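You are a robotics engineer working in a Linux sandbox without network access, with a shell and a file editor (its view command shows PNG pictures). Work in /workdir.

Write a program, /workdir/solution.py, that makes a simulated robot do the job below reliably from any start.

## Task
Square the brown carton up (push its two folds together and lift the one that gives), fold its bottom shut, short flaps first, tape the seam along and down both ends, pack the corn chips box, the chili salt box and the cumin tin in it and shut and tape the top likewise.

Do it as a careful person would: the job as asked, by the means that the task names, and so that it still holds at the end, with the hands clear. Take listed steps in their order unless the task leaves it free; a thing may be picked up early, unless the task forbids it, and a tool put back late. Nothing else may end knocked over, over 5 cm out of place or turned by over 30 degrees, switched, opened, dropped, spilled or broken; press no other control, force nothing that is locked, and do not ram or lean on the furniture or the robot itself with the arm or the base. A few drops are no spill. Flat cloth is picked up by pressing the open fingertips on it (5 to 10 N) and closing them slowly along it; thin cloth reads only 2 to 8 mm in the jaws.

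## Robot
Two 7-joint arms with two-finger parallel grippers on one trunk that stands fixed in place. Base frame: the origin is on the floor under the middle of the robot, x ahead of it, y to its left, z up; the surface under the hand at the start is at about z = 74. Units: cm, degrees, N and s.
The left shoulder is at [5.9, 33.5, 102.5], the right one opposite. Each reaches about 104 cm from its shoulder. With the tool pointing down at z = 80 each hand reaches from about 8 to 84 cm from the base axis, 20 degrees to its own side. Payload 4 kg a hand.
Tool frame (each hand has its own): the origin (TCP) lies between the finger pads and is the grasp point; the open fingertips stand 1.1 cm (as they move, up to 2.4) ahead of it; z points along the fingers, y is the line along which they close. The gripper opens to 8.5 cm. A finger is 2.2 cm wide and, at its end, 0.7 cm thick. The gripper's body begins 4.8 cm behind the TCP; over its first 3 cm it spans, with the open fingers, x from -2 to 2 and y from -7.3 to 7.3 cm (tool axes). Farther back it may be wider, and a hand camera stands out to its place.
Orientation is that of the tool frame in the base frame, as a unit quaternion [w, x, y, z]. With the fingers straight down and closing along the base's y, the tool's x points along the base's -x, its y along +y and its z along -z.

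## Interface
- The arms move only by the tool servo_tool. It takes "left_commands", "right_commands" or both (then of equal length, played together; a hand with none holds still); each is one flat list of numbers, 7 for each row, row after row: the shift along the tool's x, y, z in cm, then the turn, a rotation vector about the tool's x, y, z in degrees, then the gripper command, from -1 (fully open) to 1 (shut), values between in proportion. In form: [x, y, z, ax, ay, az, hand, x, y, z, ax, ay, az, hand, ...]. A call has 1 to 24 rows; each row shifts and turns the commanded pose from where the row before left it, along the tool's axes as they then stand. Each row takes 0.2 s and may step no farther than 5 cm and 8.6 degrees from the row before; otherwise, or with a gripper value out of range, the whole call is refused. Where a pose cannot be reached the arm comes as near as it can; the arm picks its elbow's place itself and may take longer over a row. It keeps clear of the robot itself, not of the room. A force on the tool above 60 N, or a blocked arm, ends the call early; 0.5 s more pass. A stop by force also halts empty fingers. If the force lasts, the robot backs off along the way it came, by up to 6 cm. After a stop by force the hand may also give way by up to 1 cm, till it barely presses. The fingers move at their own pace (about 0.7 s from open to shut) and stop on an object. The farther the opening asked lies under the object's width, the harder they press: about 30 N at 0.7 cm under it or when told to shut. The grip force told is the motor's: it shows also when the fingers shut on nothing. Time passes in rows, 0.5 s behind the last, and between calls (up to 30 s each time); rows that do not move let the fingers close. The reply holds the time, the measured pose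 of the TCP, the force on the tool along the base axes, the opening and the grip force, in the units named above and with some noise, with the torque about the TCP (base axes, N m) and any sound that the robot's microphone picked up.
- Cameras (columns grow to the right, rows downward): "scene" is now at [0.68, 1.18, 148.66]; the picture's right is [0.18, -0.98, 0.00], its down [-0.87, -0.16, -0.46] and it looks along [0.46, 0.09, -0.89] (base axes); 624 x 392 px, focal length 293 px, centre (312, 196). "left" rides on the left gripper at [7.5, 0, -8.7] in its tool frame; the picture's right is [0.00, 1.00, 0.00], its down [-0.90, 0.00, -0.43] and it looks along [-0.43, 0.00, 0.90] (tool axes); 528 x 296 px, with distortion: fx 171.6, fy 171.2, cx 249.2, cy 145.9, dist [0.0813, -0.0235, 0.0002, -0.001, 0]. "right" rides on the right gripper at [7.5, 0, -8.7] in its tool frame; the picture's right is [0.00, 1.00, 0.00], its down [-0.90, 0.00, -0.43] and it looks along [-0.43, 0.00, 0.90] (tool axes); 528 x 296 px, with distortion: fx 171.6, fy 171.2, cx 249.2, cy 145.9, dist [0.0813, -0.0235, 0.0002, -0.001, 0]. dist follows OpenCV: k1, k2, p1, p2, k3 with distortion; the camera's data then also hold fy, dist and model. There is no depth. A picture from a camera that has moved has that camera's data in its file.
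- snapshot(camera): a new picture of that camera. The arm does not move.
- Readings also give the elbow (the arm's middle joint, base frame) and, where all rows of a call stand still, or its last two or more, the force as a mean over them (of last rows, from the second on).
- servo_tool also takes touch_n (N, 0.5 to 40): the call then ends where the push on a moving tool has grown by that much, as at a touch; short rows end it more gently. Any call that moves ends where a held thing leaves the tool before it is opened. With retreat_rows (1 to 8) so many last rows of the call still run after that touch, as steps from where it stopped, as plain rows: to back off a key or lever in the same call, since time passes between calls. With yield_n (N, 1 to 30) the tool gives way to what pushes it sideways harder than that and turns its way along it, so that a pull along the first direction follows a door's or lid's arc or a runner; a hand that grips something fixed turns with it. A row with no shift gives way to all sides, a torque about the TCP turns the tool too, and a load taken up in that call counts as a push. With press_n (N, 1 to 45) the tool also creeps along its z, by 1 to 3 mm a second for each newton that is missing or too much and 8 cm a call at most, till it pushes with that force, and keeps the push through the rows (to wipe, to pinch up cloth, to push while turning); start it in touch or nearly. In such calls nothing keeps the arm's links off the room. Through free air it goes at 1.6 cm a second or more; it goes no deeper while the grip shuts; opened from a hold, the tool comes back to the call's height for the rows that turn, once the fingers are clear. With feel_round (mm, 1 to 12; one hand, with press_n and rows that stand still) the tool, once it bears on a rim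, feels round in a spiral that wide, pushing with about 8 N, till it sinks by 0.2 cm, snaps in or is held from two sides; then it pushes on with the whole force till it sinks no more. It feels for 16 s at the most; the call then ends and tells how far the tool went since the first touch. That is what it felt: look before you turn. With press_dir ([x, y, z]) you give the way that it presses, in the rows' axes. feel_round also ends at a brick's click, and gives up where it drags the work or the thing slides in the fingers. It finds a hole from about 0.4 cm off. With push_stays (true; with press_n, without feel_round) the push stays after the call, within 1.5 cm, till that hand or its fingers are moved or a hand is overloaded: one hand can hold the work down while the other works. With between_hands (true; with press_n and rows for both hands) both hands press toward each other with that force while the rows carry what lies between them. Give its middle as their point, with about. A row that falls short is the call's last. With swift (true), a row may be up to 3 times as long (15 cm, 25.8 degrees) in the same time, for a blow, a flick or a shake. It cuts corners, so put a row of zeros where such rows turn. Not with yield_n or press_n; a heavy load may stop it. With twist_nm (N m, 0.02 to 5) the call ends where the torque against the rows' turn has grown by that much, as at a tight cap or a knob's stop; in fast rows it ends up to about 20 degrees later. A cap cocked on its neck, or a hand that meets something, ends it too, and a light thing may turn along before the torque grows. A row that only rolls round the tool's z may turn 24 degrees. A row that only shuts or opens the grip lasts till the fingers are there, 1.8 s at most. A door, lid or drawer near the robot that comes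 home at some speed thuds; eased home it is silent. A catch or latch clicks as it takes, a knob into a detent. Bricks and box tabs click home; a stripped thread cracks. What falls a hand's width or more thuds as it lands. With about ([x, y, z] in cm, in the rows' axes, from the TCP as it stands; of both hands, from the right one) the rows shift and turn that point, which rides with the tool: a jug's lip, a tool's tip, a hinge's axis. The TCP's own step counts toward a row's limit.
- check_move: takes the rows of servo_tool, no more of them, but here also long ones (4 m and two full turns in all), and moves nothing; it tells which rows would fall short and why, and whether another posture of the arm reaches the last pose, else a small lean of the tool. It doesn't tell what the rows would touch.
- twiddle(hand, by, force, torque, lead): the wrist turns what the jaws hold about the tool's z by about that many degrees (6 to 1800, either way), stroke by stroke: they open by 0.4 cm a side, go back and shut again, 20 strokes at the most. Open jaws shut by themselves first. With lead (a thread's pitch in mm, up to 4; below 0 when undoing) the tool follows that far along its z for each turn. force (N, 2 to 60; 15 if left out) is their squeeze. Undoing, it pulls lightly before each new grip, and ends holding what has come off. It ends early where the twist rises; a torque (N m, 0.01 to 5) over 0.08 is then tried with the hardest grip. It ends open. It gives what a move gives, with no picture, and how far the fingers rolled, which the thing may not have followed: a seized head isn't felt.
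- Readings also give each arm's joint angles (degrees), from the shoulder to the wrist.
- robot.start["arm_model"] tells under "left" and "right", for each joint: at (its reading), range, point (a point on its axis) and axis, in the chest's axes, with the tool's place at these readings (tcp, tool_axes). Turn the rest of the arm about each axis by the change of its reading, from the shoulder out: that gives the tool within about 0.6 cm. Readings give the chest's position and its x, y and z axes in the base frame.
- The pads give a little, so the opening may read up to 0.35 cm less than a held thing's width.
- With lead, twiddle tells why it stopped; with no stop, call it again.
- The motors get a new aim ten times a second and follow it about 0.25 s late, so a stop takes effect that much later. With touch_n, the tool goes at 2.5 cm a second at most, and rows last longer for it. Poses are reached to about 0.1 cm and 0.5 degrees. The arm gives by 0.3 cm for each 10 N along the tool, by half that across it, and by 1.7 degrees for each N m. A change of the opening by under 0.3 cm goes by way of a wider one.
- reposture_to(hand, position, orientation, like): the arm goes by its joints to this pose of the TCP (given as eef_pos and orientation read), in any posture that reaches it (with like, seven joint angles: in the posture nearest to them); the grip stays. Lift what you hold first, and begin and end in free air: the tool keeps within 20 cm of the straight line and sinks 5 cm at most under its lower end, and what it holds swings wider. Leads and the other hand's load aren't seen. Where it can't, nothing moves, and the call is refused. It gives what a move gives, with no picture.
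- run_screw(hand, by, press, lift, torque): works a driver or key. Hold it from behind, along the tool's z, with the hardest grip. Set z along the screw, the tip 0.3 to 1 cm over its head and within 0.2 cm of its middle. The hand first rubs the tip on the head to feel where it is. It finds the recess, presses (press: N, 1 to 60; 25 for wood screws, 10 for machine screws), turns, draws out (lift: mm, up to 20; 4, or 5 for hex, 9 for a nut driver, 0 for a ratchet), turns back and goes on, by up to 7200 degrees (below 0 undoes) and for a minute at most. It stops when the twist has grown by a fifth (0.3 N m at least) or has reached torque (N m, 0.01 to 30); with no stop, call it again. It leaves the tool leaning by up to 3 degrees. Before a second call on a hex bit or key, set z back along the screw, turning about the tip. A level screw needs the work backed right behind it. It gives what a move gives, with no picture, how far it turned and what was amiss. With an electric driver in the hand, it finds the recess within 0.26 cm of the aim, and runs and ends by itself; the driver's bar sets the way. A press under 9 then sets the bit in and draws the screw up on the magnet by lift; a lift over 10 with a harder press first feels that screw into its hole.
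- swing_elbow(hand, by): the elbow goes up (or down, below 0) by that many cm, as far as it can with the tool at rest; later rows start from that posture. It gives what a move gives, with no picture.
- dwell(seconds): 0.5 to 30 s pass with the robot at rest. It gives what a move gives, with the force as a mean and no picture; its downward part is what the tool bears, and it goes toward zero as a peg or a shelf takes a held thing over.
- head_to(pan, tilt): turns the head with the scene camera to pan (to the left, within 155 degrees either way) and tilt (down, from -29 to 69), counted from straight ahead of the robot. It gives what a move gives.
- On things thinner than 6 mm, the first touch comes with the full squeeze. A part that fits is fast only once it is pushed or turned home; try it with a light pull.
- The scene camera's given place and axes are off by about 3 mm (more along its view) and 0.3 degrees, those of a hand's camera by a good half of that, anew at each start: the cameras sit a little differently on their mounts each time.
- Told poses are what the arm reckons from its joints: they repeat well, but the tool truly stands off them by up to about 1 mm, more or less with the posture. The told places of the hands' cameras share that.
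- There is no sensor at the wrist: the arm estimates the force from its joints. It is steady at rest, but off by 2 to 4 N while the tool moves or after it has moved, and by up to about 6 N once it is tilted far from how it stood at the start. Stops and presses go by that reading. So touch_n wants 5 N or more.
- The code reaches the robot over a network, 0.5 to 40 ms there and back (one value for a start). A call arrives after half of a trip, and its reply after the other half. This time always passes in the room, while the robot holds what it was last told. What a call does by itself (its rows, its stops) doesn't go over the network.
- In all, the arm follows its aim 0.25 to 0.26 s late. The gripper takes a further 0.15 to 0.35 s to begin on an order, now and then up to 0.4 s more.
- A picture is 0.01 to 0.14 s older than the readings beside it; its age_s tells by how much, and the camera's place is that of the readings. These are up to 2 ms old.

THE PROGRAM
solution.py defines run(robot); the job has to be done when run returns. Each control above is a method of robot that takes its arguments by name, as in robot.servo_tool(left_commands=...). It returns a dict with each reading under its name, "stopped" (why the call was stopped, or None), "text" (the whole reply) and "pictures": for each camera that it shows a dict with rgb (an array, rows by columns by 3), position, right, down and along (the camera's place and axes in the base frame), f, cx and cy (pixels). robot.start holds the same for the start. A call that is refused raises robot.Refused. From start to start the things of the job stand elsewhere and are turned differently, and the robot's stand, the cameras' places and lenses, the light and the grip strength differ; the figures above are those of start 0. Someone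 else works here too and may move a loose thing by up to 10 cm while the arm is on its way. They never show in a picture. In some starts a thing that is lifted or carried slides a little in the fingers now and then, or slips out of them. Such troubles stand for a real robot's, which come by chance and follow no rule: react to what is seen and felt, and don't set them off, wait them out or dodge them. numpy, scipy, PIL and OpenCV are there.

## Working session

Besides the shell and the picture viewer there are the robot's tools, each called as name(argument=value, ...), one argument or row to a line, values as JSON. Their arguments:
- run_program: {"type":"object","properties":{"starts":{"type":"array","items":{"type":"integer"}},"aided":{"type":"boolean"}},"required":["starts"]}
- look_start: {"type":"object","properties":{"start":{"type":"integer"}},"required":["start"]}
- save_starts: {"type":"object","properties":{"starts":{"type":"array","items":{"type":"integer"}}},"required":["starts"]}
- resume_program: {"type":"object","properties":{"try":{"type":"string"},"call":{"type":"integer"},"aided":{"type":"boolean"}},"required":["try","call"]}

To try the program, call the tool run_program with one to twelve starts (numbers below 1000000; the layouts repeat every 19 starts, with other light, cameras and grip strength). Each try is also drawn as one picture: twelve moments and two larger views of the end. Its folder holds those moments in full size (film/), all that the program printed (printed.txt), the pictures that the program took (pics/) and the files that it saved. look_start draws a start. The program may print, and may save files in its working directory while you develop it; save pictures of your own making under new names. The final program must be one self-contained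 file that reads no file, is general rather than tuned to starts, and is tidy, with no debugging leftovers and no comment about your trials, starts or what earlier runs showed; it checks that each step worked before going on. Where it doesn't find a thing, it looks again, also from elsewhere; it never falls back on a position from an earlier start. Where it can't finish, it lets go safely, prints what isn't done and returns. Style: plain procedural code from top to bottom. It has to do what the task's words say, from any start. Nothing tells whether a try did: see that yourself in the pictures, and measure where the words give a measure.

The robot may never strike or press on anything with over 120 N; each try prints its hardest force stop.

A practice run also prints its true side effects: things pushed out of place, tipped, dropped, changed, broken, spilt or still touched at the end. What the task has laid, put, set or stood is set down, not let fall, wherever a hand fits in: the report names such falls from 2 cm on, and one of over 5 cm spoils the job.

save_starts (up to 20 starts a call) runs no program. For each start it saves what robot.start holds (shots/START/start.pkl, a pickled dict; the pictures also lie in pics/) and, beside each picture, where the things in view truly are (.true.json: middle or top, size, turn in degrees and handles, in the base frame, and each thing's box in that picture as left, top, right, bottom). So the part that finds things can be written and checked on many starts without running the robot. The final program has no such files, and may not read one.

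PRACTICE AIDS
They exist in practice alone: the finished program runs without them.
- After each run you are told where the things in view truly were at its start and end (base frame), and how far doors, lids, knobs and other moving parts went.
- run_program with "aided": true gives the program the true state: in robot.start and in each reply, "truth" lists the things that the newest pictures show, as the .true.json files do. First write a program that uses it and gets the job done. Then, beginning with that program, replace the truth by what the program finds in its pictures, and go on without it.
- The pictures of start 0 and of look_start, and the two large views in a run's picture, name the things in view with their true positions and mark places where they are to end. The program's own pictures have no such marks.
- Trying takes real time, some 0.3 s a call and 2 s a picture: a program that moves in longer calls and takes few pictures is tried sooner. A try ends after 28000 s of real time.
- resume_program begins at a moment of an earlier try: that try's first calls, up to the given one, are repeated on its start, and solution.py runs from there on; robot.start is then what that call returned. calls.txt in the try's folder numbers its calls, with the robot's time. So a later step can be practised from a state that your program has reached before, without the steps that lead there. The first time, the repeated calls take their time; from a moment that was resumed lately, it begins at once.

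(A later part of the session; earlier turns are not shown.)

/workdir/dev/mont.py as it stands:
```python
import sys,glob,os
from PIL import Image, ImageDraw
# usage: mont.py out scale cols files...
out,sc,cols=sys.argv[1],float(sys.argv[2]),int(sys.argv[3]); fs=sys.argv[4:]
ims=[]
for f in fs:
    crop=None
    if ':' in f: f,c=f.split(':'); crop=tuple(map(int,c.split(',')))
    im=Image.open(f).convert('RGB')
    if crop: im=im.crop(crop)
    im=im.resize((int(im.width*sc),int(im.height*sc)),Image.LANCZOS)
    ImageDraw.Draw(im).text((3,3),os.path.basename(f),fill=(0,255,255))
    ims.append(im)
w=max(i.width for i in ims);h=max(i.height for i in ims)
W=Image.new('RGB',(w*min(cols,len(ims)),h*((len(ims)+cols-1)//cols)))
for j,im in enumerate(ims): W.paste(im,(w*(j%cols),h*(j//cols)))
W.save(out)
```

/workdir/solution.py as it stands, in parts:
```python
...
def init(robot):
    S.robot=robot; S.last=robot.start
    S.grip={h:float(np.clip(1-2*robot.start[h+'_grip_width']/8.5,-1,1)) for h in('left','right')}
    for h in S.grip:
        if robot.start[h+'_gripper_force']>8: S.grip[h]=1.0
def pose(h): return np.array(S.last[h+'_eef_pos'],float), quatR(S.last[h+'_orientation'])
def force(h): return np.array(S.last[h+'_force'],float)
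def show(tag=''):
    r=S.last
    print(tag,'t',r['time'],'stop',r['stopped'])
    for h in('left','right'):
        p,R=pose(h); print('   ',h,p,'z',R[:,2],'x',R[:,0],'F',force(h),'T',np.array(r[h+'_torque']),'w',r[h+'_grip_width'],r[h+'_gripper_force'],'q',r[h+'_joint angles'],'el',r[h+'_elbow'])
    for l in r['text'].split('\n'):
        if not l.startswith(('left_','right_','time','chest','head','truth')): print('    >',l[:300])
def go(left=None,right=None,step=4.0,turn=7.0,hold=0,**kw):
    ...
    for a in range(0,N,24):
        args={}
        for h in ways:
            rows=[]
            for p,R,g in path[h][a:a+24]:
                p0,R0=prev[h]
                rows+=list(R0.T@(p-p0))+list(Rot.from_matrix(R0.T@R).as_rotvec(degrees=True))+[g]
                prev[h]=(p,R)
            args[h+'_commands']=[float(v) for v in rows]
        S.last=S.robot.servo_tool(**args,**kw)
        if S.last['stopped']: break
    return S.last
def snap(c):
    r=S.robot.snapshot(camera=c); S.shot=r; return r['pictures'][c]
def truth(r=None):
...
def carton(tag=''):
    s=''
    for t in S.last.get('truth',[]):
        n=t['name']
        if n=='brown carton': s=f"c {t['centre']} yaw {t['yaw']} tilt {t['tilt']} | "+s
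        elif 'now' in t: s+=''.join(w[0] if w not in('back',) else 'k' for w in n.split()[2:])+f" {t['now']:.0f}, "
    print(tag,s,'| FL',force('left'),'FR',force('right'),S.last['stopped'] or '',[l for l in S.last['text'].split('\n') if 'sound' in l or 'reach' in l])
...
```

View /workdir/view/a.png

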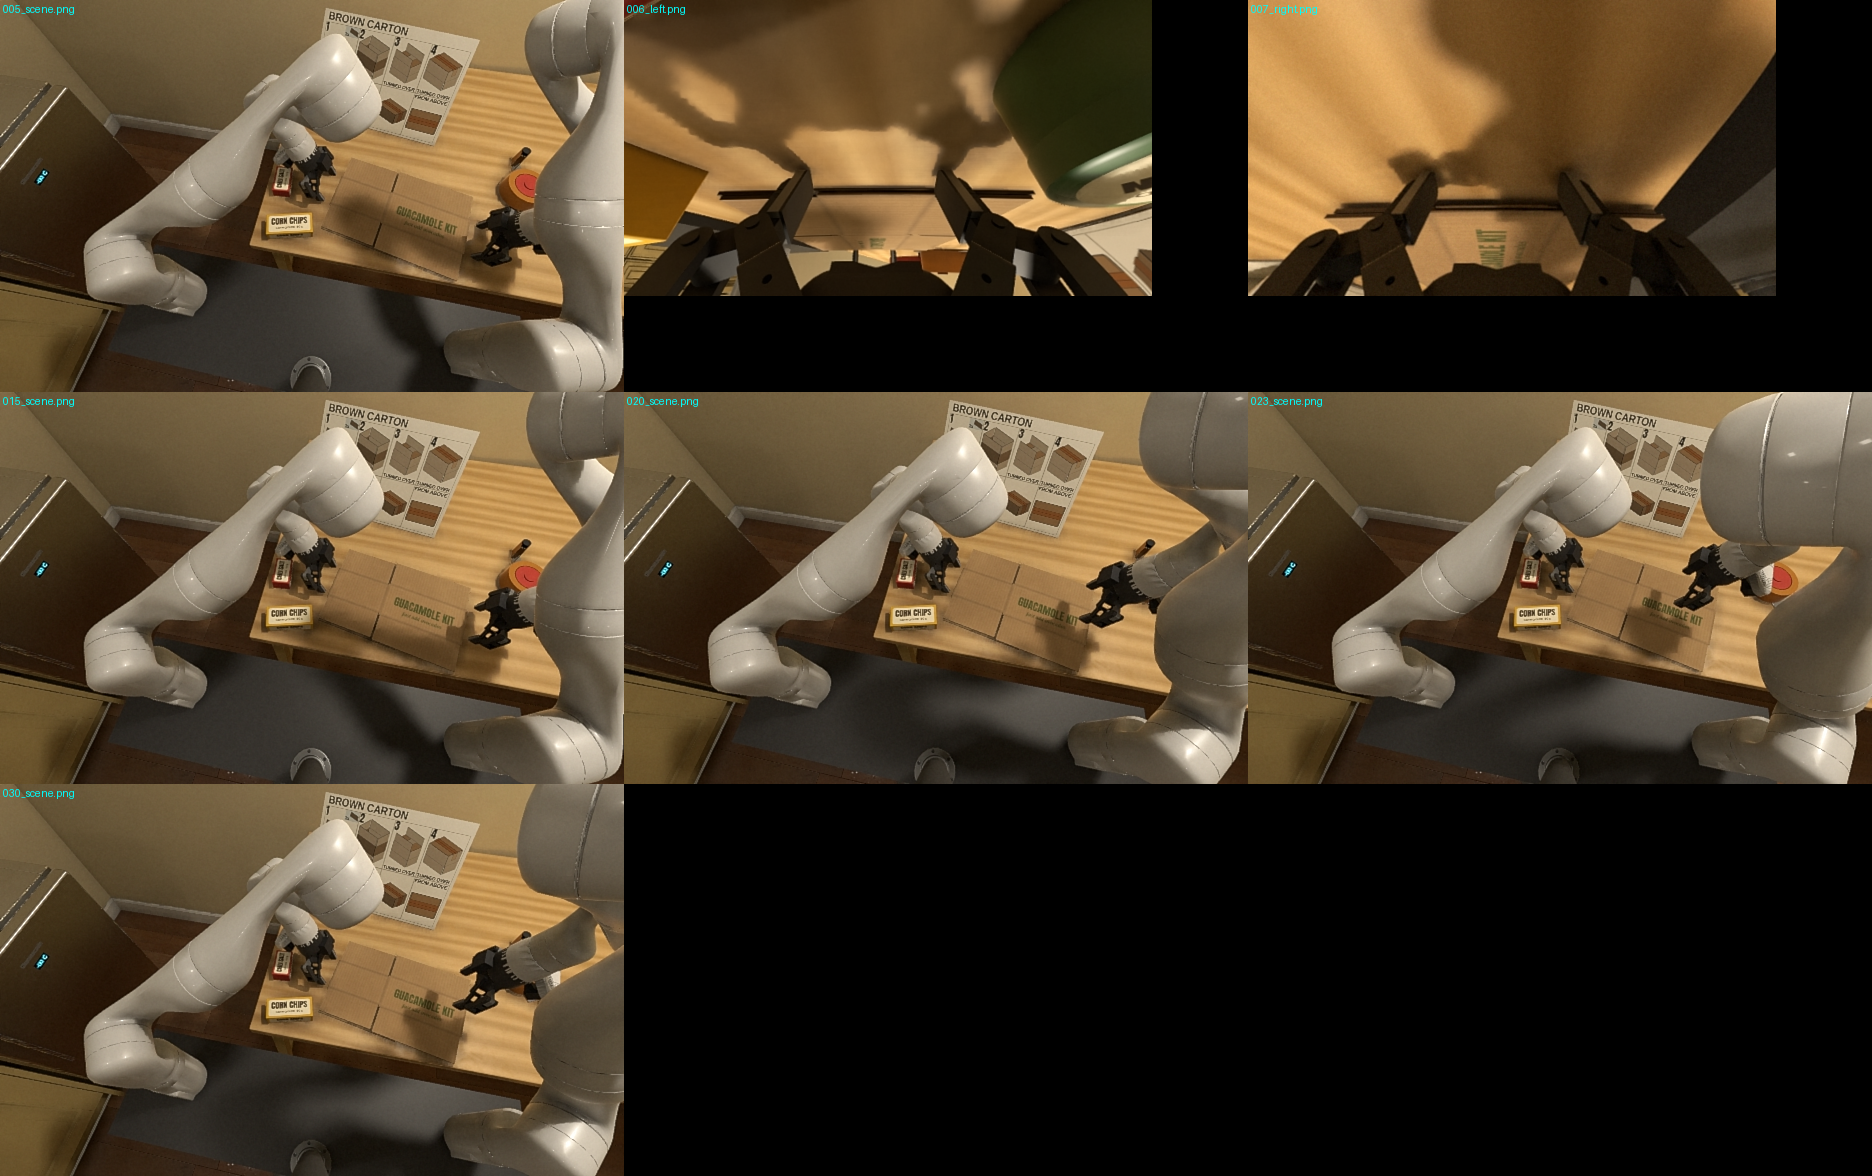

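```bash
cd /workdir; cat > dev/lib1.py <<'EOF'
import numpy as np, time, json
from scipy.spatial.transform import Rotation as Rot
np.set_printoptions(precision=2, suppress=True, linewidth=200)
class S: pass
HANDS=('left','right')
def quatR(q): return Rot.from_quat([q[1],q[2],q[3],q[0]]).as_matrix()
def Rquat(R):
    q=Rot.from_matrix(R).as_quat(); return [float(q[3]),float(q[0]),float(q[1]),float(q[2])]
def unit(v):
    v=np.asarray(v,float); return v/np.linalg.norm(v)
def rot(axis,deg):
    x,y,z=unit(axis); a=np.radians(deg); K=np.array([[0,-z,y],[z,0,-x],[-y,x,0]])
    return np.eye(3)+np.sin(a)*K+(1-np.cos(a))*K@K
def frame(z,x):
    z=unit(z); x=np.asarray(x,float); x=unit(x-z*(x@z)); return np.column_stack([x,np.cross(z,x),z])
def sind(a): return np.sin(np.radians(a))
def cosd(a): return np.cos(np.radians(a))
X,Y,Z=np.eye(3)
DOWN=frame(-Z,-X)
MODEL=__MODEL__
CHEST=np.array([0,0,102.48])
def fk(h,q,full=False):
    m=MODEL[h]; R=np.eye(3); t=np.zeros(3); P=[];A=[]
    for i in range(7):
        p=np.array(m['point'][i])+CHEST; a=np.array(m['axis'][i])
        P.append(R@p+t); A.append(R@unit(a))
        Ri=rot(a,q[i]-m['at'][i]); t=R@(p-Ri@p)+t; R=R@Ri
    p=R@(np.array(m['tcp'])+CHEST)+t; Rt=R@np.array(m['tool_axes']).T
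    return (p,Rt,np.array(P),np.array(A)) if full else (p,Rt)
def ik(h,p,R,q0,elbow=None,n=60):
    q=np.array(q0,float); lo,hi=np.array(MODEL[h]['range']).T
    for it in range(n):
        pc,Rc,P,A=fk(h,q,True)
        e=np.r_[p-pc,20*Rot.from_matrix(R@Rc.T).as_rotvec()]
        J=np.vstack([np.cross(A,pc-P).T,20*A.T])
        Ji=J.T@np.linalg.inv(J@J.T+0.5*np.eye(6))
        dq=Ji@e
        if elbow is not None and it<n-10:
            Je=np.cross(A,P[3]-P).T; Je[:,3:]=0
            N=np.linalg.svd(J)[2][-1]; d=Je@N
            dq=dq+N*np.clip(0.5*d@(elbow-P[3])/(d@d+50),-.2,.2)
        dq*=min(1,0.4/(np.abs(dq).max()+1e-9))
        q=q+np.degrees(dq)
        if np.abs(dq).max()<1e-4: break
    pc,Rc=fk(h,q); err=np.linalg.norm(p-pc)+20*Rot.from_matrix(R@Rc.T).magnitude()
    return q,err
def best_q(h,p,R,elbow=None,seeds=None):
    s=1 if h=='left' else -1
    if elbow is None: elbow=np.array([15,s*60,135])
    lo,hi=np.array(MODEL[h]['range']).T
    q,err=ik(h,p,R,seeds if seeds is not None else MODEL[h]['at'],elbow)
    out=[]
    for qq in (q, q+np.array([0,0,0,0,180,-2*q[5],180])):
        qq=(qq+180)%360-180
        out.append((min((qq-lo).min(),(hi-qq).min()),qq))
    return out,err
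def init(robot):
    S.robot=robot; S.last=robot.start
    S.grip={h:float(np.clip(1-2*robot.start[h+'_grip_width']/8.5,-1,1)) for h in HANDS}
    for h in S.grip:
        if robot.start[h+'_gripper_force']>8: S.grip[h]=1.0
        if S.grip[h]<-0.97: S.grip[h]=-1.0
    S.cmd={h:pose(h) for h in HANDS}
def pose(h): return np.array(S.last[h+'_eef_pos'],float), quatR(S.last[h+'_orientation'])
def force(h): return np.array(S.last[h+'_force'],float)
def joints(h): return np.array(S.last[h+'_joint angles'],float)
def notes():
    return [l[:250] for l in S.last['text'].split('\n') if not l.startswith(('left_','right_','time','chest','head','truth')) and 'joints allow' not in l]
def show(tag=''):
    r=S.last
    print(tag,'t',r['time'],'stop',r['stopped'],notes())
    for h in HANDS:
        p,R=pose(h); print('   ',h,p,'err',p-S.cmd[h][0],round(np.degrees(Rot.from_matrix(R.T@S.cmd[h][1]).magnitude()),1),'F',force(h),'T',np.array(r[h+'_torque']),'w',r[h+'_grip_width'],r[h+'_gripper_force'],'q',np.round(joints(h)).astype(int),'el',np.round(r[h+'_elbow']))
def go(left=None,right=None,step=4.0,turn=7.0,hold=0,**kw):
    ways={h:w for h,w in(('left',left),('right',right)) if w is not None}
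    n=max(len(w) for w in ways.values())
    cur={h:S.cmd[h] for h in ways}
    path={h:[] for h in ways}
    for i in range(n):
        tg={}; k=1
        for h,w in ways.items():
            p,R,g=(tuple(w[min(i,len(w)-1)])+(None,None))[:3]
            p=cur[h][0] if p is None else np.asarray(p,float); R=cur[h][1] if R is None else R
            if g is not None: S.grip[h]=g
            rv=Rot.from_matrix(cur[h][1].T@R).as_rotvec()
            k=max(k,int(np.ceil(np.linalg.norm(p-cur[h][0])/step-1e-6)),int(np.ceil(np.degrees(np.linalg.norm(rv))/turn-1e-6)))
            tg[h]=(p,R,rv)
        for h in ways:
            p,R,rv=tg[h]; p0,R0=cur[h]
            for j in range(1,k+1): path[h].append((p0+(p-p0)*j/k,R0@Rot.from_rotvec(rv*j/k).as_matrix(),S.grip[h]))
            cur[h]=(p,R)
    for h in ways: path[h]+= [path[h][-1]]*hold
    N=len(next(iter(path.values())))
    for a in range(0,N,24):
        args={}
        for h in ways:
            rows=[]
            for p,R,g in path[h][a:a+24]:
                p0,R0=S.cmd[h]
                rows+=list(R0.T@(p-p0))+list(Rot.from_matrix(R0.T@R).as_rotvec(degrees=True))+[g]
                S.cmd[h]=(p,R)
            args[h+'_commands']=[float(v) for v in rows]
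        S.last=S.robot.servo_tool(**args,**kw)
        if S.last['stopped'] or 'out of reach' in S.last['text']:
            print('  !!',S.last['stopped'],notes())
            for h in ways: S.cmd[h]=pose(h)
            break
    return S.last
def repost(h,p,R,elbow=None,flip=None):
    out,err=best_q(h,np.asarray(p,float),R,elbow)
    m,q=max(out,key=lambda o:o[0]) if flip is None else out[flip]
    S.last=S.robot.reposture_to(hand=h,position=[float(v) for v in p],orientation=Rquat(R),like=[float(v) for v in q])
    S.cmd[h]=(np.asarray(p,float),R)
    print('repost',h,'want',np.round(q),'err',round(err,2),'got',np.round(joints(h)),S.last['stopped'],notes())
def snap(c):
    r=S.robot.snapshot(camera=c); S.shot=r; return r['pictures'][c]
def wait(s):
    S.last=S.robot.dwell(seconds=s)
def T(name,r=None):
    for t in (r or S.last).get('truth',[]):
        if t['name']==name: return t
def carton(tag=''):
    s=[];c=''
    for t in S.last.get('truth',[]):
        n=t['name']
        if n=='brown carton': c=f"c {t['centre']} yaw {t['yaw']} tilt {t['tilt']} |"
        elif 'now' in t:
            w=n.split()[2:]
            s.append((w[1][0]+(w[0][0] if w[0]!='back' else 'k').upper())+f"{t['now']:.0f}")
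    print(tag,f"t{S.last['time']}",c,' '.join(sorted(s)),'| FL',force('left'),'FR',force('right'),notes() or '')
EOF
python3 - <<'EOF'
import pickle
s=pickle.load(open('/workdir/shots/0/start.pkl','rb'))
t=open('/workdir/dev/lib1.py').read().replace('__MODEL__',repr(s['arm_model']))
open('/workdir/dev/lib1.py','w').write(t)
EOF
cat > dev/t.py <<'EOF'
exec(open('/workdir/dev/lib1.py').read())
print(fk('left',[55.6, 59.3, 56.1, 113.5, -85.8, 73.4, -29.8]))
print(fk('right',[65.0, 34.7, 86.3, 130.3, -58.1, 67.2, -46.5]))
t=time.time()
print(best_q('left',np.array([42,4,85]),frame([0,-.4,-1],Y)))
print(best_q('right',np.array([35,-37,85]),frame([0,.1,-1],-Y)),time.time()-t)
EOF
python3 dev/t.py
cat > dev/e2.py <<'EOF'
def run(robot):
    init(robot)
    t=T('brown carton'); c=np.array(t['centre']); c[2]=74; a=np.radians(t['yaw']); u=np.array([np.cos(a),np.sin(a),0]); v=np.cross(Z,u)
    RL=frame(-Z*cosd(20)+u*sind(20),-u); RR=frame(-Z*cosd(4)-u*sind(4),u)
    def tcp(p,R,x=-1.1): return p-R@np.array([x,0,1.1])
    A=c-11.2*u; C=c+26.2*u; B=c+11*u
    repost('left',tcp(A-1.5*u+15*Z,RL),RL); repost('right',tcp(C+1.5*u+15*Z,RR),RR)
    hl=2.2*sind(20)+0.15; hr=2.2*sind(4)+0.15
    go(left=[(tcp(A-1.5*u+hl*Z,RL),RL,-1)],right=[(tcp(C+1.5*u+hr*Z,RR),RR,-1)],step=2); show('down'); carton()
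    go(left=[(tcp(A+0.0*u+hl*Z,RL),RL,-1)],right=[(tcp(C+0*u+hr*Z,RR),RR,-1)],step=0.3); carton('touch')
    go(right=[(tcp(C-0.4*u+hr*Z,RR),RR,-1)],step=0.3); carton('push')
    for th in [5,10,15,20,30,45,60,75,90]:
        q=np.radians(th); p=B+u*(15*np.cos(q)-0.3+0.5*np.sin(q))+Z*(15*np.sin(q)-min(1.5,th/20))
        go(right=[(tcp(p,RR),RR,-1)],step=0.6); carton(f'th {th}')
        if th in(20,60,90): snap('scene')
    show('sq')
    go(right=[(tcp(p+6*u,RR),RR,-1)],step=0.6); carton('rel')
    for i in range(3):
        wait(2); carton('wait')
    snap('scene')
EOF
cat dev/lib1.py dev/e2.py > solution.py; cat > dev/last.sh <<'EOF'
#!/bin/bash
cd /workdir; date; D=$(ls -d runs/* | tail -1); echo $D; cut -c1-${W:-330} $D/printed.txt | tail -${N:-80}
F=$(ls $D/pics/*.png | grep -v /000_ | tail -${M:-12}); [ -n "$F" ] && python3 dev/mont.py view/a.png ${SC:-1} ${C:-3} $F
EOF
chmod +x dev/last.sh
```

```text
(array([42.35,  4.52, 75.43]), array([[ 0.17,  0.98, -0.1 ],
       [ 0.87, -0.2 , -0.45],
       [-0.46, -0.01, -0.89]]))
(array([ 36.7 , -21.27,  89.2 ]), array([[-0.2 , -0.98,  0.06],
       [-0.93,  0.21,  0.29],
       [-0.3 ,  0.  , -0.96]]))
([(np.float64(19.45960612931532), array([ -12.27,   46.36,  -59.84,  111.51,   39.89,   33.24, -155.54])), (np.float64(33.48684541880317), array([ -12.27,   46.36,  -59.84,  111.51, -140.11,  -33.24,   24.46]))], np.float64(1.21659627859622e-07))
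([(np.float64(16.825356916154647), array([ -64.3 ,   42.57,  -75.44,  128.17,   48.87,   49.97, -132.18])), (np.float64(16.825356916154647), array([ -64.3 ,   42.57,  -75.44,  128.17, -131.13,  -49.97,   47.82]))], np.float64(2.574978558624154e-07)) 0.008955717086791992
```

run_program(
  starts=[0],
  aided=true,
)

```text
start 0: the program ran to its end; ended at 58 s after 22 calls; force stops 0; side effects: none; picture: runs/004_start0/film.png
truly, at the start (base frame, cm): brown carton middle [39.3, -9.0, 74.2], turned -102.0 degrees; corn chips box middle [27.6, 12.2, 76.0], turned -76.0 degrees; brown carton inside top [35.0, -8.1, 81.8], turned -102.0 degrees; chili salt box middle [40.7, 17.2, 75.8], turned 5.0 degrees; cumin tin middle [50.2, 10.6, 75.9], turned -141.0 degrees; brown carton back top flap middle [44.9, -25.5, 75.1], turned to 0.0 degrees (shut 90.0, open 0.0); brown carton back wall middle [36.2, -23.7, 75.1], turned to 178.0 degrees (shut 90.0, open 0.0); brown carton front top flap middle [48.0, -10.9, 74.2], turned to 0.0 degrees (shut 90.0, open 0.0); brown carton left top flap middle [48.4, -7.4, 74.8], turned to 0.0 degrees (shut 90.0, open 0.0); brown carton left wall middle [40.1, -5.6, 74.8], turned to 2.0 degrees (shut 90.0, open 0.0); brown carton back bottom flap middle [27.5, -21.8, 75.1], turned to 0.0 degrees (shut 90.0, open 0.0); brown carton front bottom flap middle [30.7, -7.2, 74.2], turned to 0.0 degrees (shut 90.0, open 0.0); red tape gun middle [47.4, -52.3, 76.9], turned 25.0 degrees; carton leaflet middle [75.8, -6.7, 87.3], turned -99.0 degrees; brown carton left bottom flap middle [31.8, -3.8, 74.8], turned to 0.0 degrees (shut 90.0, open 0.0)
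truly, at the end (base frame, cm): brown carton middle [39.4, -8.7, 74.2], turned -102.0 degrees; corn chips box middle [27.6, 12.2, 76.0], turned -76.0 degrees; brown carton inside top [35.0, -7.7, 81.8], turned -102.0 degrees; chili salt box middle [40.7, 17.2, 75.8], turned 5.0 degrees; cumin tin middle [50.2, 10.6, 75.9], turned -141.0 degrees; brown carton left wall middle [40.1, -5.2, 74.8], turned to 2.0 degrees (shut 90.0, open 0.0); brown carton left bottom flap middle [31.8, -3.4, 74.8], turned to 0.0 degrees (shut 90.0, open 0.0); brown carton left top flap middle [48.4, -7.0, 74.8], turned to 0.0 degrees (shut 90.0, open 0.0); brown carton back wall middle [36.2, -23.3, 75.1], turned to 178.0 degrees (shut 90.0, open 0.0); brown carton front bottom flap middle [30.7, -6.8, 74.2], turned to 0.0 degrees (shut 90.0, open 0.0); brown carton front top flap middle [48.1, -10.5, 74.2], turned to 0.0 degrees (shut 90.0, open 0.0); brown carton back bottom flap middle [27.5, -21.4, 75.1], turned to 0.0 degrees (shut 90.0, open 0.0); brown carton back top flap middle [44.9, -25.2, 75.1], turned to 0.0 degrees (shut 90.0, open 0.0); red tape gun middle [47.4, -52.3, 76.9], turned 25.0 degrees; carton leaflet middle [75.8, -6.7, 87.3], turned -99.0 degrees
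truly, parts that move: brown carton back top flap turns from 90 (shut) to 0 (open) degrees: 0 at the start, 0 to 0 on the way, 0 at the end; brown carton back wall turns from 90 (shut) to 0 (open) degrees: 178 at the start, 178 to 178 on the way, 178 at the end; brown carton front top flap turns from 90 (shut) to 0 (open) degrees: 0 at the start, 0 to 0 on the way, 0 at the end; brown carton left top flap turns from 90 (shut) to 0 (open) degrees: 0 at the start, 0 to 0 on the way, 0 at the end; brown carton left wall turns from 90 (shut) to 0 (open) degrees: 2 at the start, 2 to 2 on the way, 2 at the end; brown carton back bottom flap turns from 90 (shut) to 0 (open) degrees: 0 at the start, 0 to 0 on the way, 0 at the end; brown carton front bottom flap turns from 90 (shut) to 0 (open) degrees: 0 at the start, 0 to 0 on the way, 0 at the end; brown carton left bottom flap turns from 90 (shut) to 0 (open) degrees: 0 at the start, 0 to 0 on the way, 0 at the end
.09  0.33 -0.06] w 8.53 0.1 q [ -52   50  -56  137   79   36 -169] el [ 25. -58. 130.]
 t32.0 c [39.3, -9.0, 74.2] yaw -102.0 tilt 0 | bF0 bK0 bL0 tF0 tK0 tL0 wK178 wL2 | FL [-1.7  0.5 -0.7] FR [ 1.6 -0.4 -0.5] 
touch t33.5 c [39.3, -9.0, 74.2] yaw -102.0 tilt 0 | bF0 bK0 bL0 tF0 tK0 tL0 wK178 wL2 | FL [-1.6 -1.1  0.7] FR [ 2.7 -1.1  0.6] 
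push t34.4 c [39.4, -8.9, 74.2] yaw -102.0 tilt 0 | bF0 bK0 bL0 tF0 tK0 tL0 wK178 wL2 | FL [-1.9 -1.   0.4] FR [ 3.2 -0.2  0.7] 
th 5 t35.4 c [39.4, -8.8, 74.2] yaw -102.0 tilt 0 | bF0 bK0 bL0 tF0 tK0 tL0 wK178 wL2 | FL [-1.  -0.6 -0.4] FR [ 1.9  2.  -2. ] 
th 10 t36.3 c [39.4, -8.7, 74.2] yaw -102.0 tilt 0 | bF0 bK0 bL0 tF0 tK0 tL0 wK178 wL2 | FL [-0.4 -0.3  0.8] FR [ 1.7  0.  -1.3] 
th 15 t37.2 c [39.4, -8.7, 74.2] yaw -102.0 tilt 0 | bF0 bK0 bL0 tF0 tK0 tL0 wK178 wL2 | FL [0.7 0.2 1.2] FR [ 2.3  0.1 -1.6] 
th 20 t38.2 c [39.4, -8.7, 74.2] yaw -102.0 tilt 0 | bF0 bK0 bL0 tF0 tK0 tL0 wK178 wL2 | FL [-0.1  0.7  0.5] FR [ 2.4  0.5 -1.8] 
th 30 t39.6 c [39.4, -8.7, 74.2] yaw -102.0 tilt 0 | bF0 bK0 bL0 tF0 tK0 tL0 wK178 wL2 | FL [-1.1 -0.4  0.4] FR [ 1.1  0.2 -2.5] 
th 45 t41.5 c [39.4, -8.7, 74.2] yaw -102.0 tilt 0 | bF0 bK0 bL0 tF0 tK0 tL0 wK178 wL2 | FL [-1.6 -0.2  0.3] FR [ 1.2 -0.3 -1.5] 
th 60 t43.5 c [39.4, -8.7, 74.2] yaw -102.0 tilt 0 | bF0 bK0 bL0 tF0 tK0 tL0 wK178 wL2 | FL [-1.9  0.3 -0.4] FR [-0.3  1.3 -1. ] 
th 75 t45.4 c [39.4, -8.7, 74.2] yaw -102.0 tilt 0 | bF0 bK0 bL0 tF0 tK0 tL0 wK178 wL2 | FL [-1.4 -0.1 -0.8] FR [ 0.8 -1.5 -0.1] 
th 90 t47.4 c [39.4, -8.7, 74.2] yaw -102.0 tilt 0 | bF0 bK0 bL0 tF0 tK0 tL0 wK178 wL2 | FL [-0.2 -0.3 -0.5] FR [ 0.5 -2.2 -0.5] 
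sq t 47.4 stop None []
    left [41.91  3.38 75.52] err [-0.01  0.05 -0.04] 0.1 F [-0.2 -0.3 -0.5] T [-0.13  0.05  0.05] w 8.53 0.1 q [  -1   53  -43  110   35   24 -136] el [ 39.  34. 128.]
    right [ 36.72 -20.96  88.61] err [-0.01  0.14  0.09] 0.2 F [ 0.5 -2.2 -0.5] T [0.4  0.05 0.19] w 8.53 0.0 q [ -29   29  -63  122   32   46 -156] el [ 23. -43. 140.]
rel t50.0 c [39.4, -8.7, 74.2] yaw -102.0 tilt 0 | bF0 bK0 bL0 tF0 tK0 tL0 wK178 wL2 | FL [-0.4 -0.8 -1.5] FR [1.7 2.1 0.8] 
wait t52.5 c [39.4, -8.7, 74.2] yaw -102.0 tilt 0 | bF0 bK0 bL0 tF0 tK0 tL0 wK178 wL2 | FL [ 0.4 -0.7 -1.6] FR [2.3 2.1 0.6] 
wait t55.0 c [39.4, -8.7, 74.2] yaw -102.0 tilt 0 | bF0 bK0 bL0 tF0 tK0 tL0 wK178 wL2 | FL [ 0.7 -0.3 -2.1] FR [2.3 1.9 0.5] 
wait t57.6 c [39.4, -8.7, 74.2] yaw -102.0 tilt 0 | bF0 bK0 bL0 tF0 tK0 tL0 wK178 wL2 | FL [ 0.4 -0.7 -1.6] FR [2.2 2.  0.9]
```

```bash
/workdir/dev/last.sh
```

```text
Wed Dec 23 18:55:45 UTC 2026
runs/004_start0
repost left want [ -14.   44.  -63.  104.   29.   46. -135.] err 0.0 got [ -12.   41.  -59.  104.   24.   45. -130.] None []
repost right want [ -73.   42.  -92.  127.   46.   61. -146.] err 0.0 got [ -73.   38.  -88.  127.   42.   57. -142.] None []
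down t 32.0 stop None []
    left [42.18  4.74 75.55] err [-0.05 -0.06 -0.01] 0.1 F [-1.7  0.5 -0.7] T [-0.2  -0.25  0.2 ] w 8.53 0.0 q [  -3   53  -43  110   35   25 -135] el [ 39.  36. 128.]
    right [ 33.26 -37.17  75.37] err [-0.04  0.07  0.05] 0.1 F [ 1.6 -0.4 -0.5] T [ 0.09  0.33 -0.06] w 8.53 0.1 q [ -52   50  -56  137   79   36 -169] el [ 25. -58. 130.]
 t32.0 c [39.3, -9.0, 74.2] yaw -102.0 tilt 0 | bF0 bK0 bL0 tF0 tK0 tL0 wK178 wL2 | FL [-1.7  0.5 -0.7] FR [ 1.6 -0.4 -0.5] 
touch t33.5 c [39.3, -9.0, 74.2] yaw -102.0 tilt 0 | bF0 bK0 bL0 tF0 tK0 tL0 wK178 wL2 | FL [-1.6 -1.1  0.7] FR [ 2.7 -1.1  0.6] 
push t34.4 c [39.4, -8.9, 74.2] yaw -102.0 tilt 0 | bF0 bK0 bL0 tF0 tK0 tL0 wK178 wL2 | FL [-1.9 -1.   0.4] FR [ 3.2 -0.2  0.7] 
th 5 t35.4 c [39.4, -8.8, 74.2] yaw -102.0 tilt 0 | bF0 bK0 bL0 tF0 tK0 tL0 wK178 wL2 | FL [-1.  -0.6 -0.4] FR [ 1.9  2.  -2. ] 
th 10 t36.3 c [39.4, -8.7, 74.2] yaw -102.0 tilt 0 | bF0 bK0 bL0 tF0 tK0 tL0 wK178 wL2 | FL [-0.4 -0.3  0.8] FR [ 1.7  0.  -1.3] 
th 15 t37.2 c [39.4, -8.7, 74.2] yaw -102.0 tilt 0 | bF0 bK0 bL0 tF0 tK0 tL0 wK178 wL2 | FL [0.7 0.2 1.2] FR [ 2.3  0.1 -1.6] 
th 20 t38.2 c [39.4, -8.7, 74.2] yaw -102.0 tilt 0 | bF0 bK0 bL0 tF0 tK0 tL0 wK178 wL2 | FL [-0.1  0.7  0.5] FR [ 2.4  0.5 -1.8] 
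th 30 t39.6 c [39.4, -8.7, 74.2] yaw -102.0 tilt 0 | bF0 bK0 bL0 tF0 tK0 tL0 wK178 wL2 | FL [-1.1 -0.4  0.4] FR [ 1.1  0.2 -2.5] 
th 45 t41.5 c [39.4, -8.7, 74.2] yaw -102.0 tilt 0 | bF0 bK0 bL0 tF0 tK0 tL0 wK178 wL2 | FL [-1.6 -0.2  0.3] FR [ 1.2 -0.3 -1.5] 
th 60 t43.5 c [39.4, -8.7, 74.2] yaw -102.0 tilt 0 | bF0 bK0 bL0 tF0 tK0 tL0 wK178 wL2 | FL [-1.9  0.3 -0.4] FR [-0.3  1.3 -1. ] 
th 75 t45.4 c [39.4, -8.7, 74.2] yaw -102.0 tilt 0 | bF0 bK0 bL0 tF0 tK0 tL0 wK178 wL2 | FL [-1.4 -0.1 -0.8] FR [ 0.8 -1.5 -0.1] 
th 90 t47.4 c [39.4, -8.7, 74.2] yaw -102.0 tilt 0 | bF0 bK0 bL0 tF0 tK0 tL0 wK178 wL2 | FL [-0.2 -0.3 -0.5] FR [ 0.5 -2.2 -0.5] 
sq t 47.4 stop None []
    left [41.91  3.38 75.52] err [-0.01  0.05 -0.04] 0.1 F [-0.2 -0.3 -0.5] T [-0.13  0.05  0.05] w 8.53 0.1 q [  -1   53  -43  110   35   24 -136] el [ 39.  34. 128.]
    right [ 36.72 -20.96  88.61] err [-0.01  0.14  0.09] 0.2 F [ 0.5 -2.2 -0.5] T [0.4  0.05 0.19] w 8.53 0.0 q [ -29   29  -63  122   32   46 -156] el [ 23. -43. 140.]
rel t50.0 c [39.4, -8.7, 74.2] yaw -102.0 tilt 0 | bF0 bK0 bL0 tF0 tK0 tL0 wK178 wL2 | FL [-0.4 -0.8 -1.5] FR [1.7 2.1 0.8] 
wait t52.5 c [39.4, -8.7, 74.2] yaw -102.0 tilt 0 | bF0 bK0 bL0 tF0 tK0 tL0 wK178 wL2 | FL [ 0.4 -0.7 -1.6] FR [2.3 2.1 0.6] 
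wait t55.0 c [39.4, -8.7, 74.2] yaw -102.0 tilt 0 | bF0 bK0 bL0 tF0 tK0 tL0 wK178 wL2 | FL [ 0.7 -0.3 -2.1] FR [2.3 1.9 0.5] 
wait t57.6 c [39.4, -8.7, 74.2] yaw -102.0 tilt 0 | bF0 bK0 bL0 tF0 tK0 tL0 wK178 wL2 | FL [ 0.4 -0.7 -1.6] FR [2.2 2.  0.9] 
```

View /workdir/view/a.png

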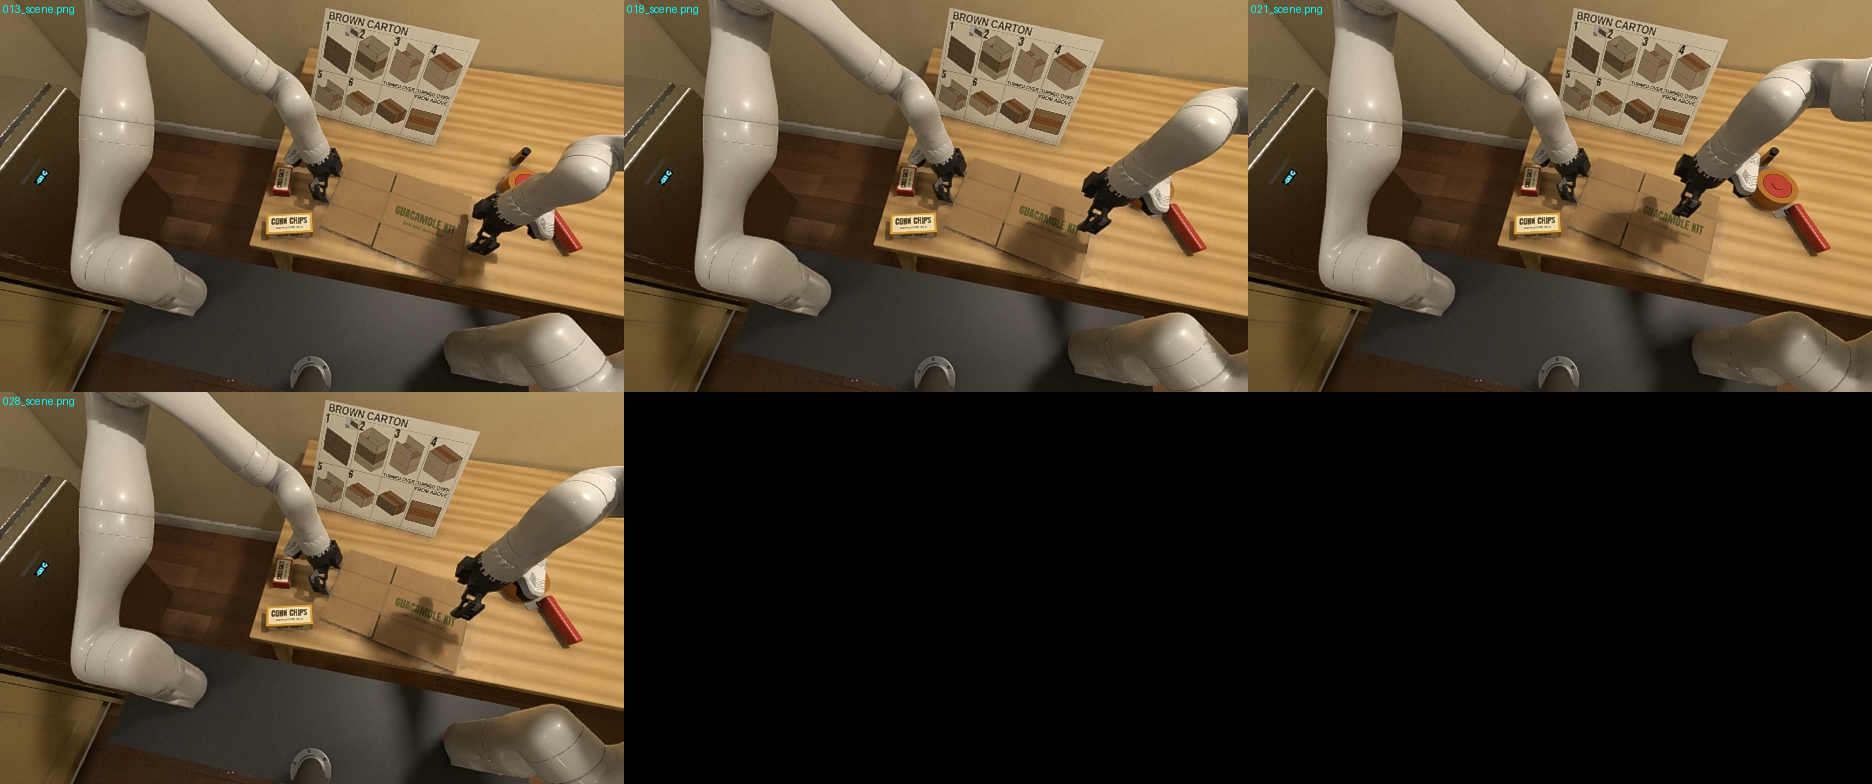

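```bash
cd /workdir; cat > dev/e2.py <<'EOF'
def run(robot):
    init(robot)
    t=T('brown carton'); c=np.array(t['centre']); c[2]=74; a=np.radians(t['yaw']); u=np.array([np.cos(a),np.sin(a),0]); v=np.cross(Z,u)
    RL=frame(-Z*cosd(3)+u*sind(3),-u); RR=frame(-Z*cosd(3)-u*sind(3),u)
    def tcp(p,R,x=-1.1): return p-R@np.array([x,0,1.1])
    A=c-11.2*u; C=c+26.2*u; B=c+11*u
    repost('left',tcp(A-1.5*u+15*Z,RL),RL); repost('right',tcp(C+1.5*u+15*Z,RR),RR)
    hl=hr=0.25
    go(left=[(tcp(A-1.5*u+hl*Z,RL),RL,-1)],right=[(tcp(C+1.5*u+hr*Z,RR),RR,-1)],step=2); show('down'); carton()
    go(left=[(tcp(A+0.0*u+hl*Z,RL),RL,-1)],right=[(tcp(C+0*u+hr*Z,RR),RR,-1)],step=0.3); carton('touch')
    for d in(.3,.6,.9,1.2):
        go(right=[(tcp(C-d*u+hr*Z,RR),RR,-1)],step=0.15,hold=2); carton(f'push {d}')
        if force('right')@u>6: break
    for th in [5,10,15,20,30,45,60,75,90]:
        q=np.radians(th); p=B+u*(15*np.cos(q)+0.2-d+0.5*np.sin(q))+Z*(15*np.sin(q)-min(1.5,th/20))
        if th==30:
            RL2=frame(-Z*cosd(20)+u*sind(20),-u); go(left=[(tcp(A+(2.2*sind(20)+.1)*Z,RL2),RL2)],turn=3); carton('tilt')
        go(right=[(tcp(p,RR),RR,-1)],step=0.6); carton(f'th {th}')
        if th in(20,60,90): snap('scene')
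    show('sq')
    go(right=[(tcp(p+6*u,RR),RR,-1)],step=0.6); carton('rel')
    for i in range(3):
        wait(2); carton('wait')
    snap('scene')
EOF
cat dev/lib1.py dev/e2.py > solution.py
```

```text
(no output)
```

run_program(
  starts=[0],
  aided=true,
)

```text
start 0: the program ran to its end; ended at 59 s after 26 calls; force stops 0; side effects: carton right is still touched; carton left is still touched; picture: runs/005_start0/film.png
truly, at the start (base frame, cm): brown carton middle [39.3, -9.0, 74.2], turned -102.0 degrees; corn chips box middle [27.6, 12.2, 76.0], turned -76.0 degrees; brown carton inside top [35.0, -8.1, 81.8], turned -102.0 degrees; chili salt box middle [40.7, 17.2, 75.8], turned 5.0 degrees; cumin tin middle [50.2, 10.6, 75.9], turned -141.0 degrees; brown carton back top flap middle [44.9, -25.5, 75.1], turned to 0.0 degrees (shut 90.0, open 0.0); brown carton back wall middle [36.2, -23.7, 75.1], turned to 178.0 degrees (shut 90.0, open 0.0); brown carton front top flap middle [48.0, -10.9, 74.2], turned to 0.0 degrees (shut 90.0, open 0.0); brown carton left top flap middle [48.4, -7.4, 74.8], turned to 0.0 degrees (shut 90.0, open 0.0); brown carton left wall middle [40.1, -5.6, 74.8], turned to 2.0 degrees (shut 90.0, open 0.0); brown carton back bottom flap middle [27.5, -21.8, 75.1], turned to 0.0 degrees (shut 90.0, open 0.0); brown carton front bottom flap middle [30.7, -7.2, 74.2], turned to 0.0 degrees (shut 90.0, open 0.0); red tape gun middle [47.4, -52.3, 76.9], turned 25.0 degrees; carton leaflet middle [75.8, -6.7, 87.3], turned -99.0 degrees; brown carton left bottom flap middle [31.8, -3.8, 74.8], turned to 0.0 degrees (shut 90.0, open 0.0)
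truly, at the end (base frame, cm): brown carton middle [39.4, -9.0, 74.2], turned -102.0 degrees; corn chips box middle [27.6, 12.2, 76.0], turned -76.0 degrees; brown carton inside top [35.0, -8.1, 81.8], turned -102.0 degrees; chili salt box middle [40.7, 17.2, 75.8], turned 5.0 degrees; cumin tin middle [50.2, 10.6, 75.9], turned -141.0 degrees; brown carton left wall middle [41.2, -0.6, 81.5], turned to 69.4 degrees (shut 90.0, open 0.0); brown carton right wall middle [36.6, -22.5, 81.3], turned to 69.4 degrees (shut 90.0, open 0.0); brown carton left bottom flap middle [32.8, 1.1, 81.5], turned to 0.0 degrees (shut 90.0, open 0.0); brown carton left top flap middle [49.5, -2.4, 81.5], turned to 0.0 degrees (shut 90.0, open 0.0); brown carton right bottom flap middle [28.2, -20.8, 81.3], turned to -0.0 degrees (shut 90.0, open 0.0); brown carton right top flap middle [44.9, -24.3, 81.3], turned to -0.0 degrees (shut 90.0, open 0.0); brown carton back wall middle [38.3, -14.1, 88.6], turned to 110.6 degrees (shut 90.0, open 0.0); brown carton back bottom flap middle [29.6, -12.3, 88.6], turned to 0.0 degrees (shut 90.0, open 0.0); brown carton back top flap middle [47.0, -16.0, 88.6], turned to 0.0 degrees (shut 90.0, open 0.0); brown carton front bottom flap middle [30.7, -7.2, 74.2], turned to 0.1 degrees (shut 90.0, open 0.0); brown carton front top flap middle [48.1, -10.8, 74.2], turned to 0.5 degrees (shut 90.0, open 0.0)
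truly, parts that move: brown carton back top flap turns from 90 (shut) to 0 (open) degrees: 0 at the start, 0 to 0 on the way, 0 at the end; brown carton back wall turns from 90 (shut) to 0 (open) degrees: 178 at the start, 74.2 to 178 on the way, 110.6 at the end; brown carton front top flap turns from 90 (shut) to 0 (open) degrees: 0 at the start, 0 to 0.5 on the way, 0.5 at the end; brown carton left top flap turns from 90 (shut) to 0 (open) degrees: 0 at the start, 0 to 0 on the way, 0 at the end; brown carton left wall turns from 90 (shut) to 0 (open) degrees: 2 at the start, 2 to 105.8 on the way, 69.4 at the end; brown carton back bottom flap turns from 90 (shut) to 0 (open) degrees: 0 at the start, 0 to 0 on the way, 0 at the end; brown carton front bottom flap turns from 90 (shut) to 0 (open) degrees: 0 at the start, 0 to 0.1 on the way, 0.1 at the end; brown carton left bottom flap turns from 90 (shut) to 0 (open) degrees: 0 at the start, 0 to 0 on the way, 0 at the end
2] yaw -102.0 tilt 0 | bF0 bK0 bL0 tF0 tK0 tL0 wK178 wL2 | FL [-0.2  4.4 -0.6] FR [ 1.5 -5.  -2.5] 
push 1.2 t34.5 c [39.5, -8.4, 74.2] yaw -102.0 tilt 0 | bF0 bK0 bL0 tF0 tK0 tL0 wK178 wL2 | FL [ 0.2  6.5 -0.4] FR [ 1.4 -8.5 -1.4] 
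th 5 t35.4 c [39.5, -8.4, 74.4] yaw -102.0 tilt 1 | bF0 bK0 bL0 tF0 tK0 tL0 wK178 wL2 | FL [ 1.   7.1 -0.1] FR [ 0.9 -6.7 -3.4] 
th 10 t36.4 c [39.5, -8.3, 74.7] yaw -102.0 tilt 3 | bF0 bK0 bL0 tF0 tK0 tL0 wK178 wL2 | FL [2.3 7.5 1.1] FR [ 0.  -8.3 -1.2] 
th 15 t37.3 c [39.5, -8.3, 75.0] yaw -102.0 tilt 4 | bF0 bK0 bL0 tF0 tK0 tL0 wK178 wL2 | FL [2.9 9.6 2.1] FR [  0.3 -10.4  -1.1] 
th 20 t38.2 c [39.5, -8.1, 75.3] yaw -102.0 tilt 6 | bF0 bK0 bL0 tF0 tK0 tL0 wK178 wL2 | FL [ 1.6 10.8  1.1] FR [  0.3 -12.2  -0.5] 
tilt t40.0 c [39.5, -8.1, 75.6] yaw -102.0 tilt 5 | bF0 bK0 bL0 tF0 tK0 tL0 wK178 wL2 | FL [ 1.  11.3 -1.3] FR [ -1.5 -10.5   0.3] 
th 30 t41.3 c [39.6, -7.6, 76.2] yaw -102.0 tilt 8 | bF0 bK0 bL0 tF0 tK0 tL0 wK178 wL2 | FL [ 0.9 16.7 -0.3] FR [ -2.9 -17.7   1.1] 
th 45 t43.3 c [39.7, -6.9, 76.1] yaw -103.0 tilt 8 | bF0 bK-0 bL0 tF-0 tK-0 tL0 wK165 wL15 | FL [ 3.2 27.1  1.7] FR [ -8.  -28.2   3.6] 
th 60 t45.2 c [39.4, -8.9, 74.5] yaw -102.0 tilt 2 | bF0 bK0 bL0 tF0 tK0 tL0 wK116 wL64 | FL [ 0.1  2.2 -2. ] FR [ 1.6 -3.9 -1. ] 
th 75 t47.2 c [39.4, -9.0, 74.6] yaw -102.0 tilt 1 | bF0 bK0 bL0 bR-0 tF0 tK0 tL0 wK101 wL79 | FL [ 0.7  2.2 -1.5] FR [-0.8 -2.5 -0.3] 
th 90 t49.1 c [38.8, -11.7, 75.0] yaw -102.0 tilt 2 | bF0 bK0 bL0 bR-0 tF0 tK0 tL0 wK74 wL106 | FL [-0.1  7.9 -2.4] FR [ 0.4 -8.5 -0.2] 
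sq t 49.1 stop None []
    left [42.08  3.68 75.44] err [ 0.16  0.35 -0.07] 1.1 F [-0.1  7.9 -2.4] T [-0.85 -0.12  0.04] w 8.53 0.1 q [  -8   60  -54  110 -126  -30   29] el [ 42.  39. 124.]
    right [ 36.77 -20.71  88.51] err [-0.11 -0.31 -0.03] 0.4 F [ 0.4 -8.5 -0.2] T [-0.11  0.46  0.23] w 8.53 0.4 q [ -25   28  -59  121   31   46 -155] el [ 23. -42. 140.]
rel t51.7 c [39.4, -9.0, 74.2] yaw -102.0 tilt 0 | bF0 bK0 bL0 bR-0 tF0 tK0 tL0 tR-0 wK110 wL70 wR70 | FL [ 0.2  0.5 -1.2] FR [ 3.5  0.9 -1.7] 
wait t54.2 c [39.4, -9.0, 74.2] yaw -102.0 tilt 0 | bF0 bK0 bL0 bR-0 tF0 tK0 tL0 tR-0 wK111 wL69 wR69 | FL [ 0.7  0.9 -1.3] FR [ 2.2  0.4 -1.3] 
wait t56.8 c [39.4, -9.0, 74.2] yaw -102.0 tilt 0 | bF0 bK0 bL0 bR-0 tF0 tK0 tL0 tR-0 wK111 wL69 wR69 | FL [ 0.7  0.6 -1.2] FR [ 2.1  0.3 -1.3] 
wait t59.3 c [39.4, -9.0, 74.2] yaw -102.0 tilt 0 | bF0 bK0 bL0 bR-0 tF0 tK0 tL0 tR-0 wK111 wL69 wR69 | FL [ 0.4  0.2 -1.3] FR [ 2.4  0.4 -1.2]
```

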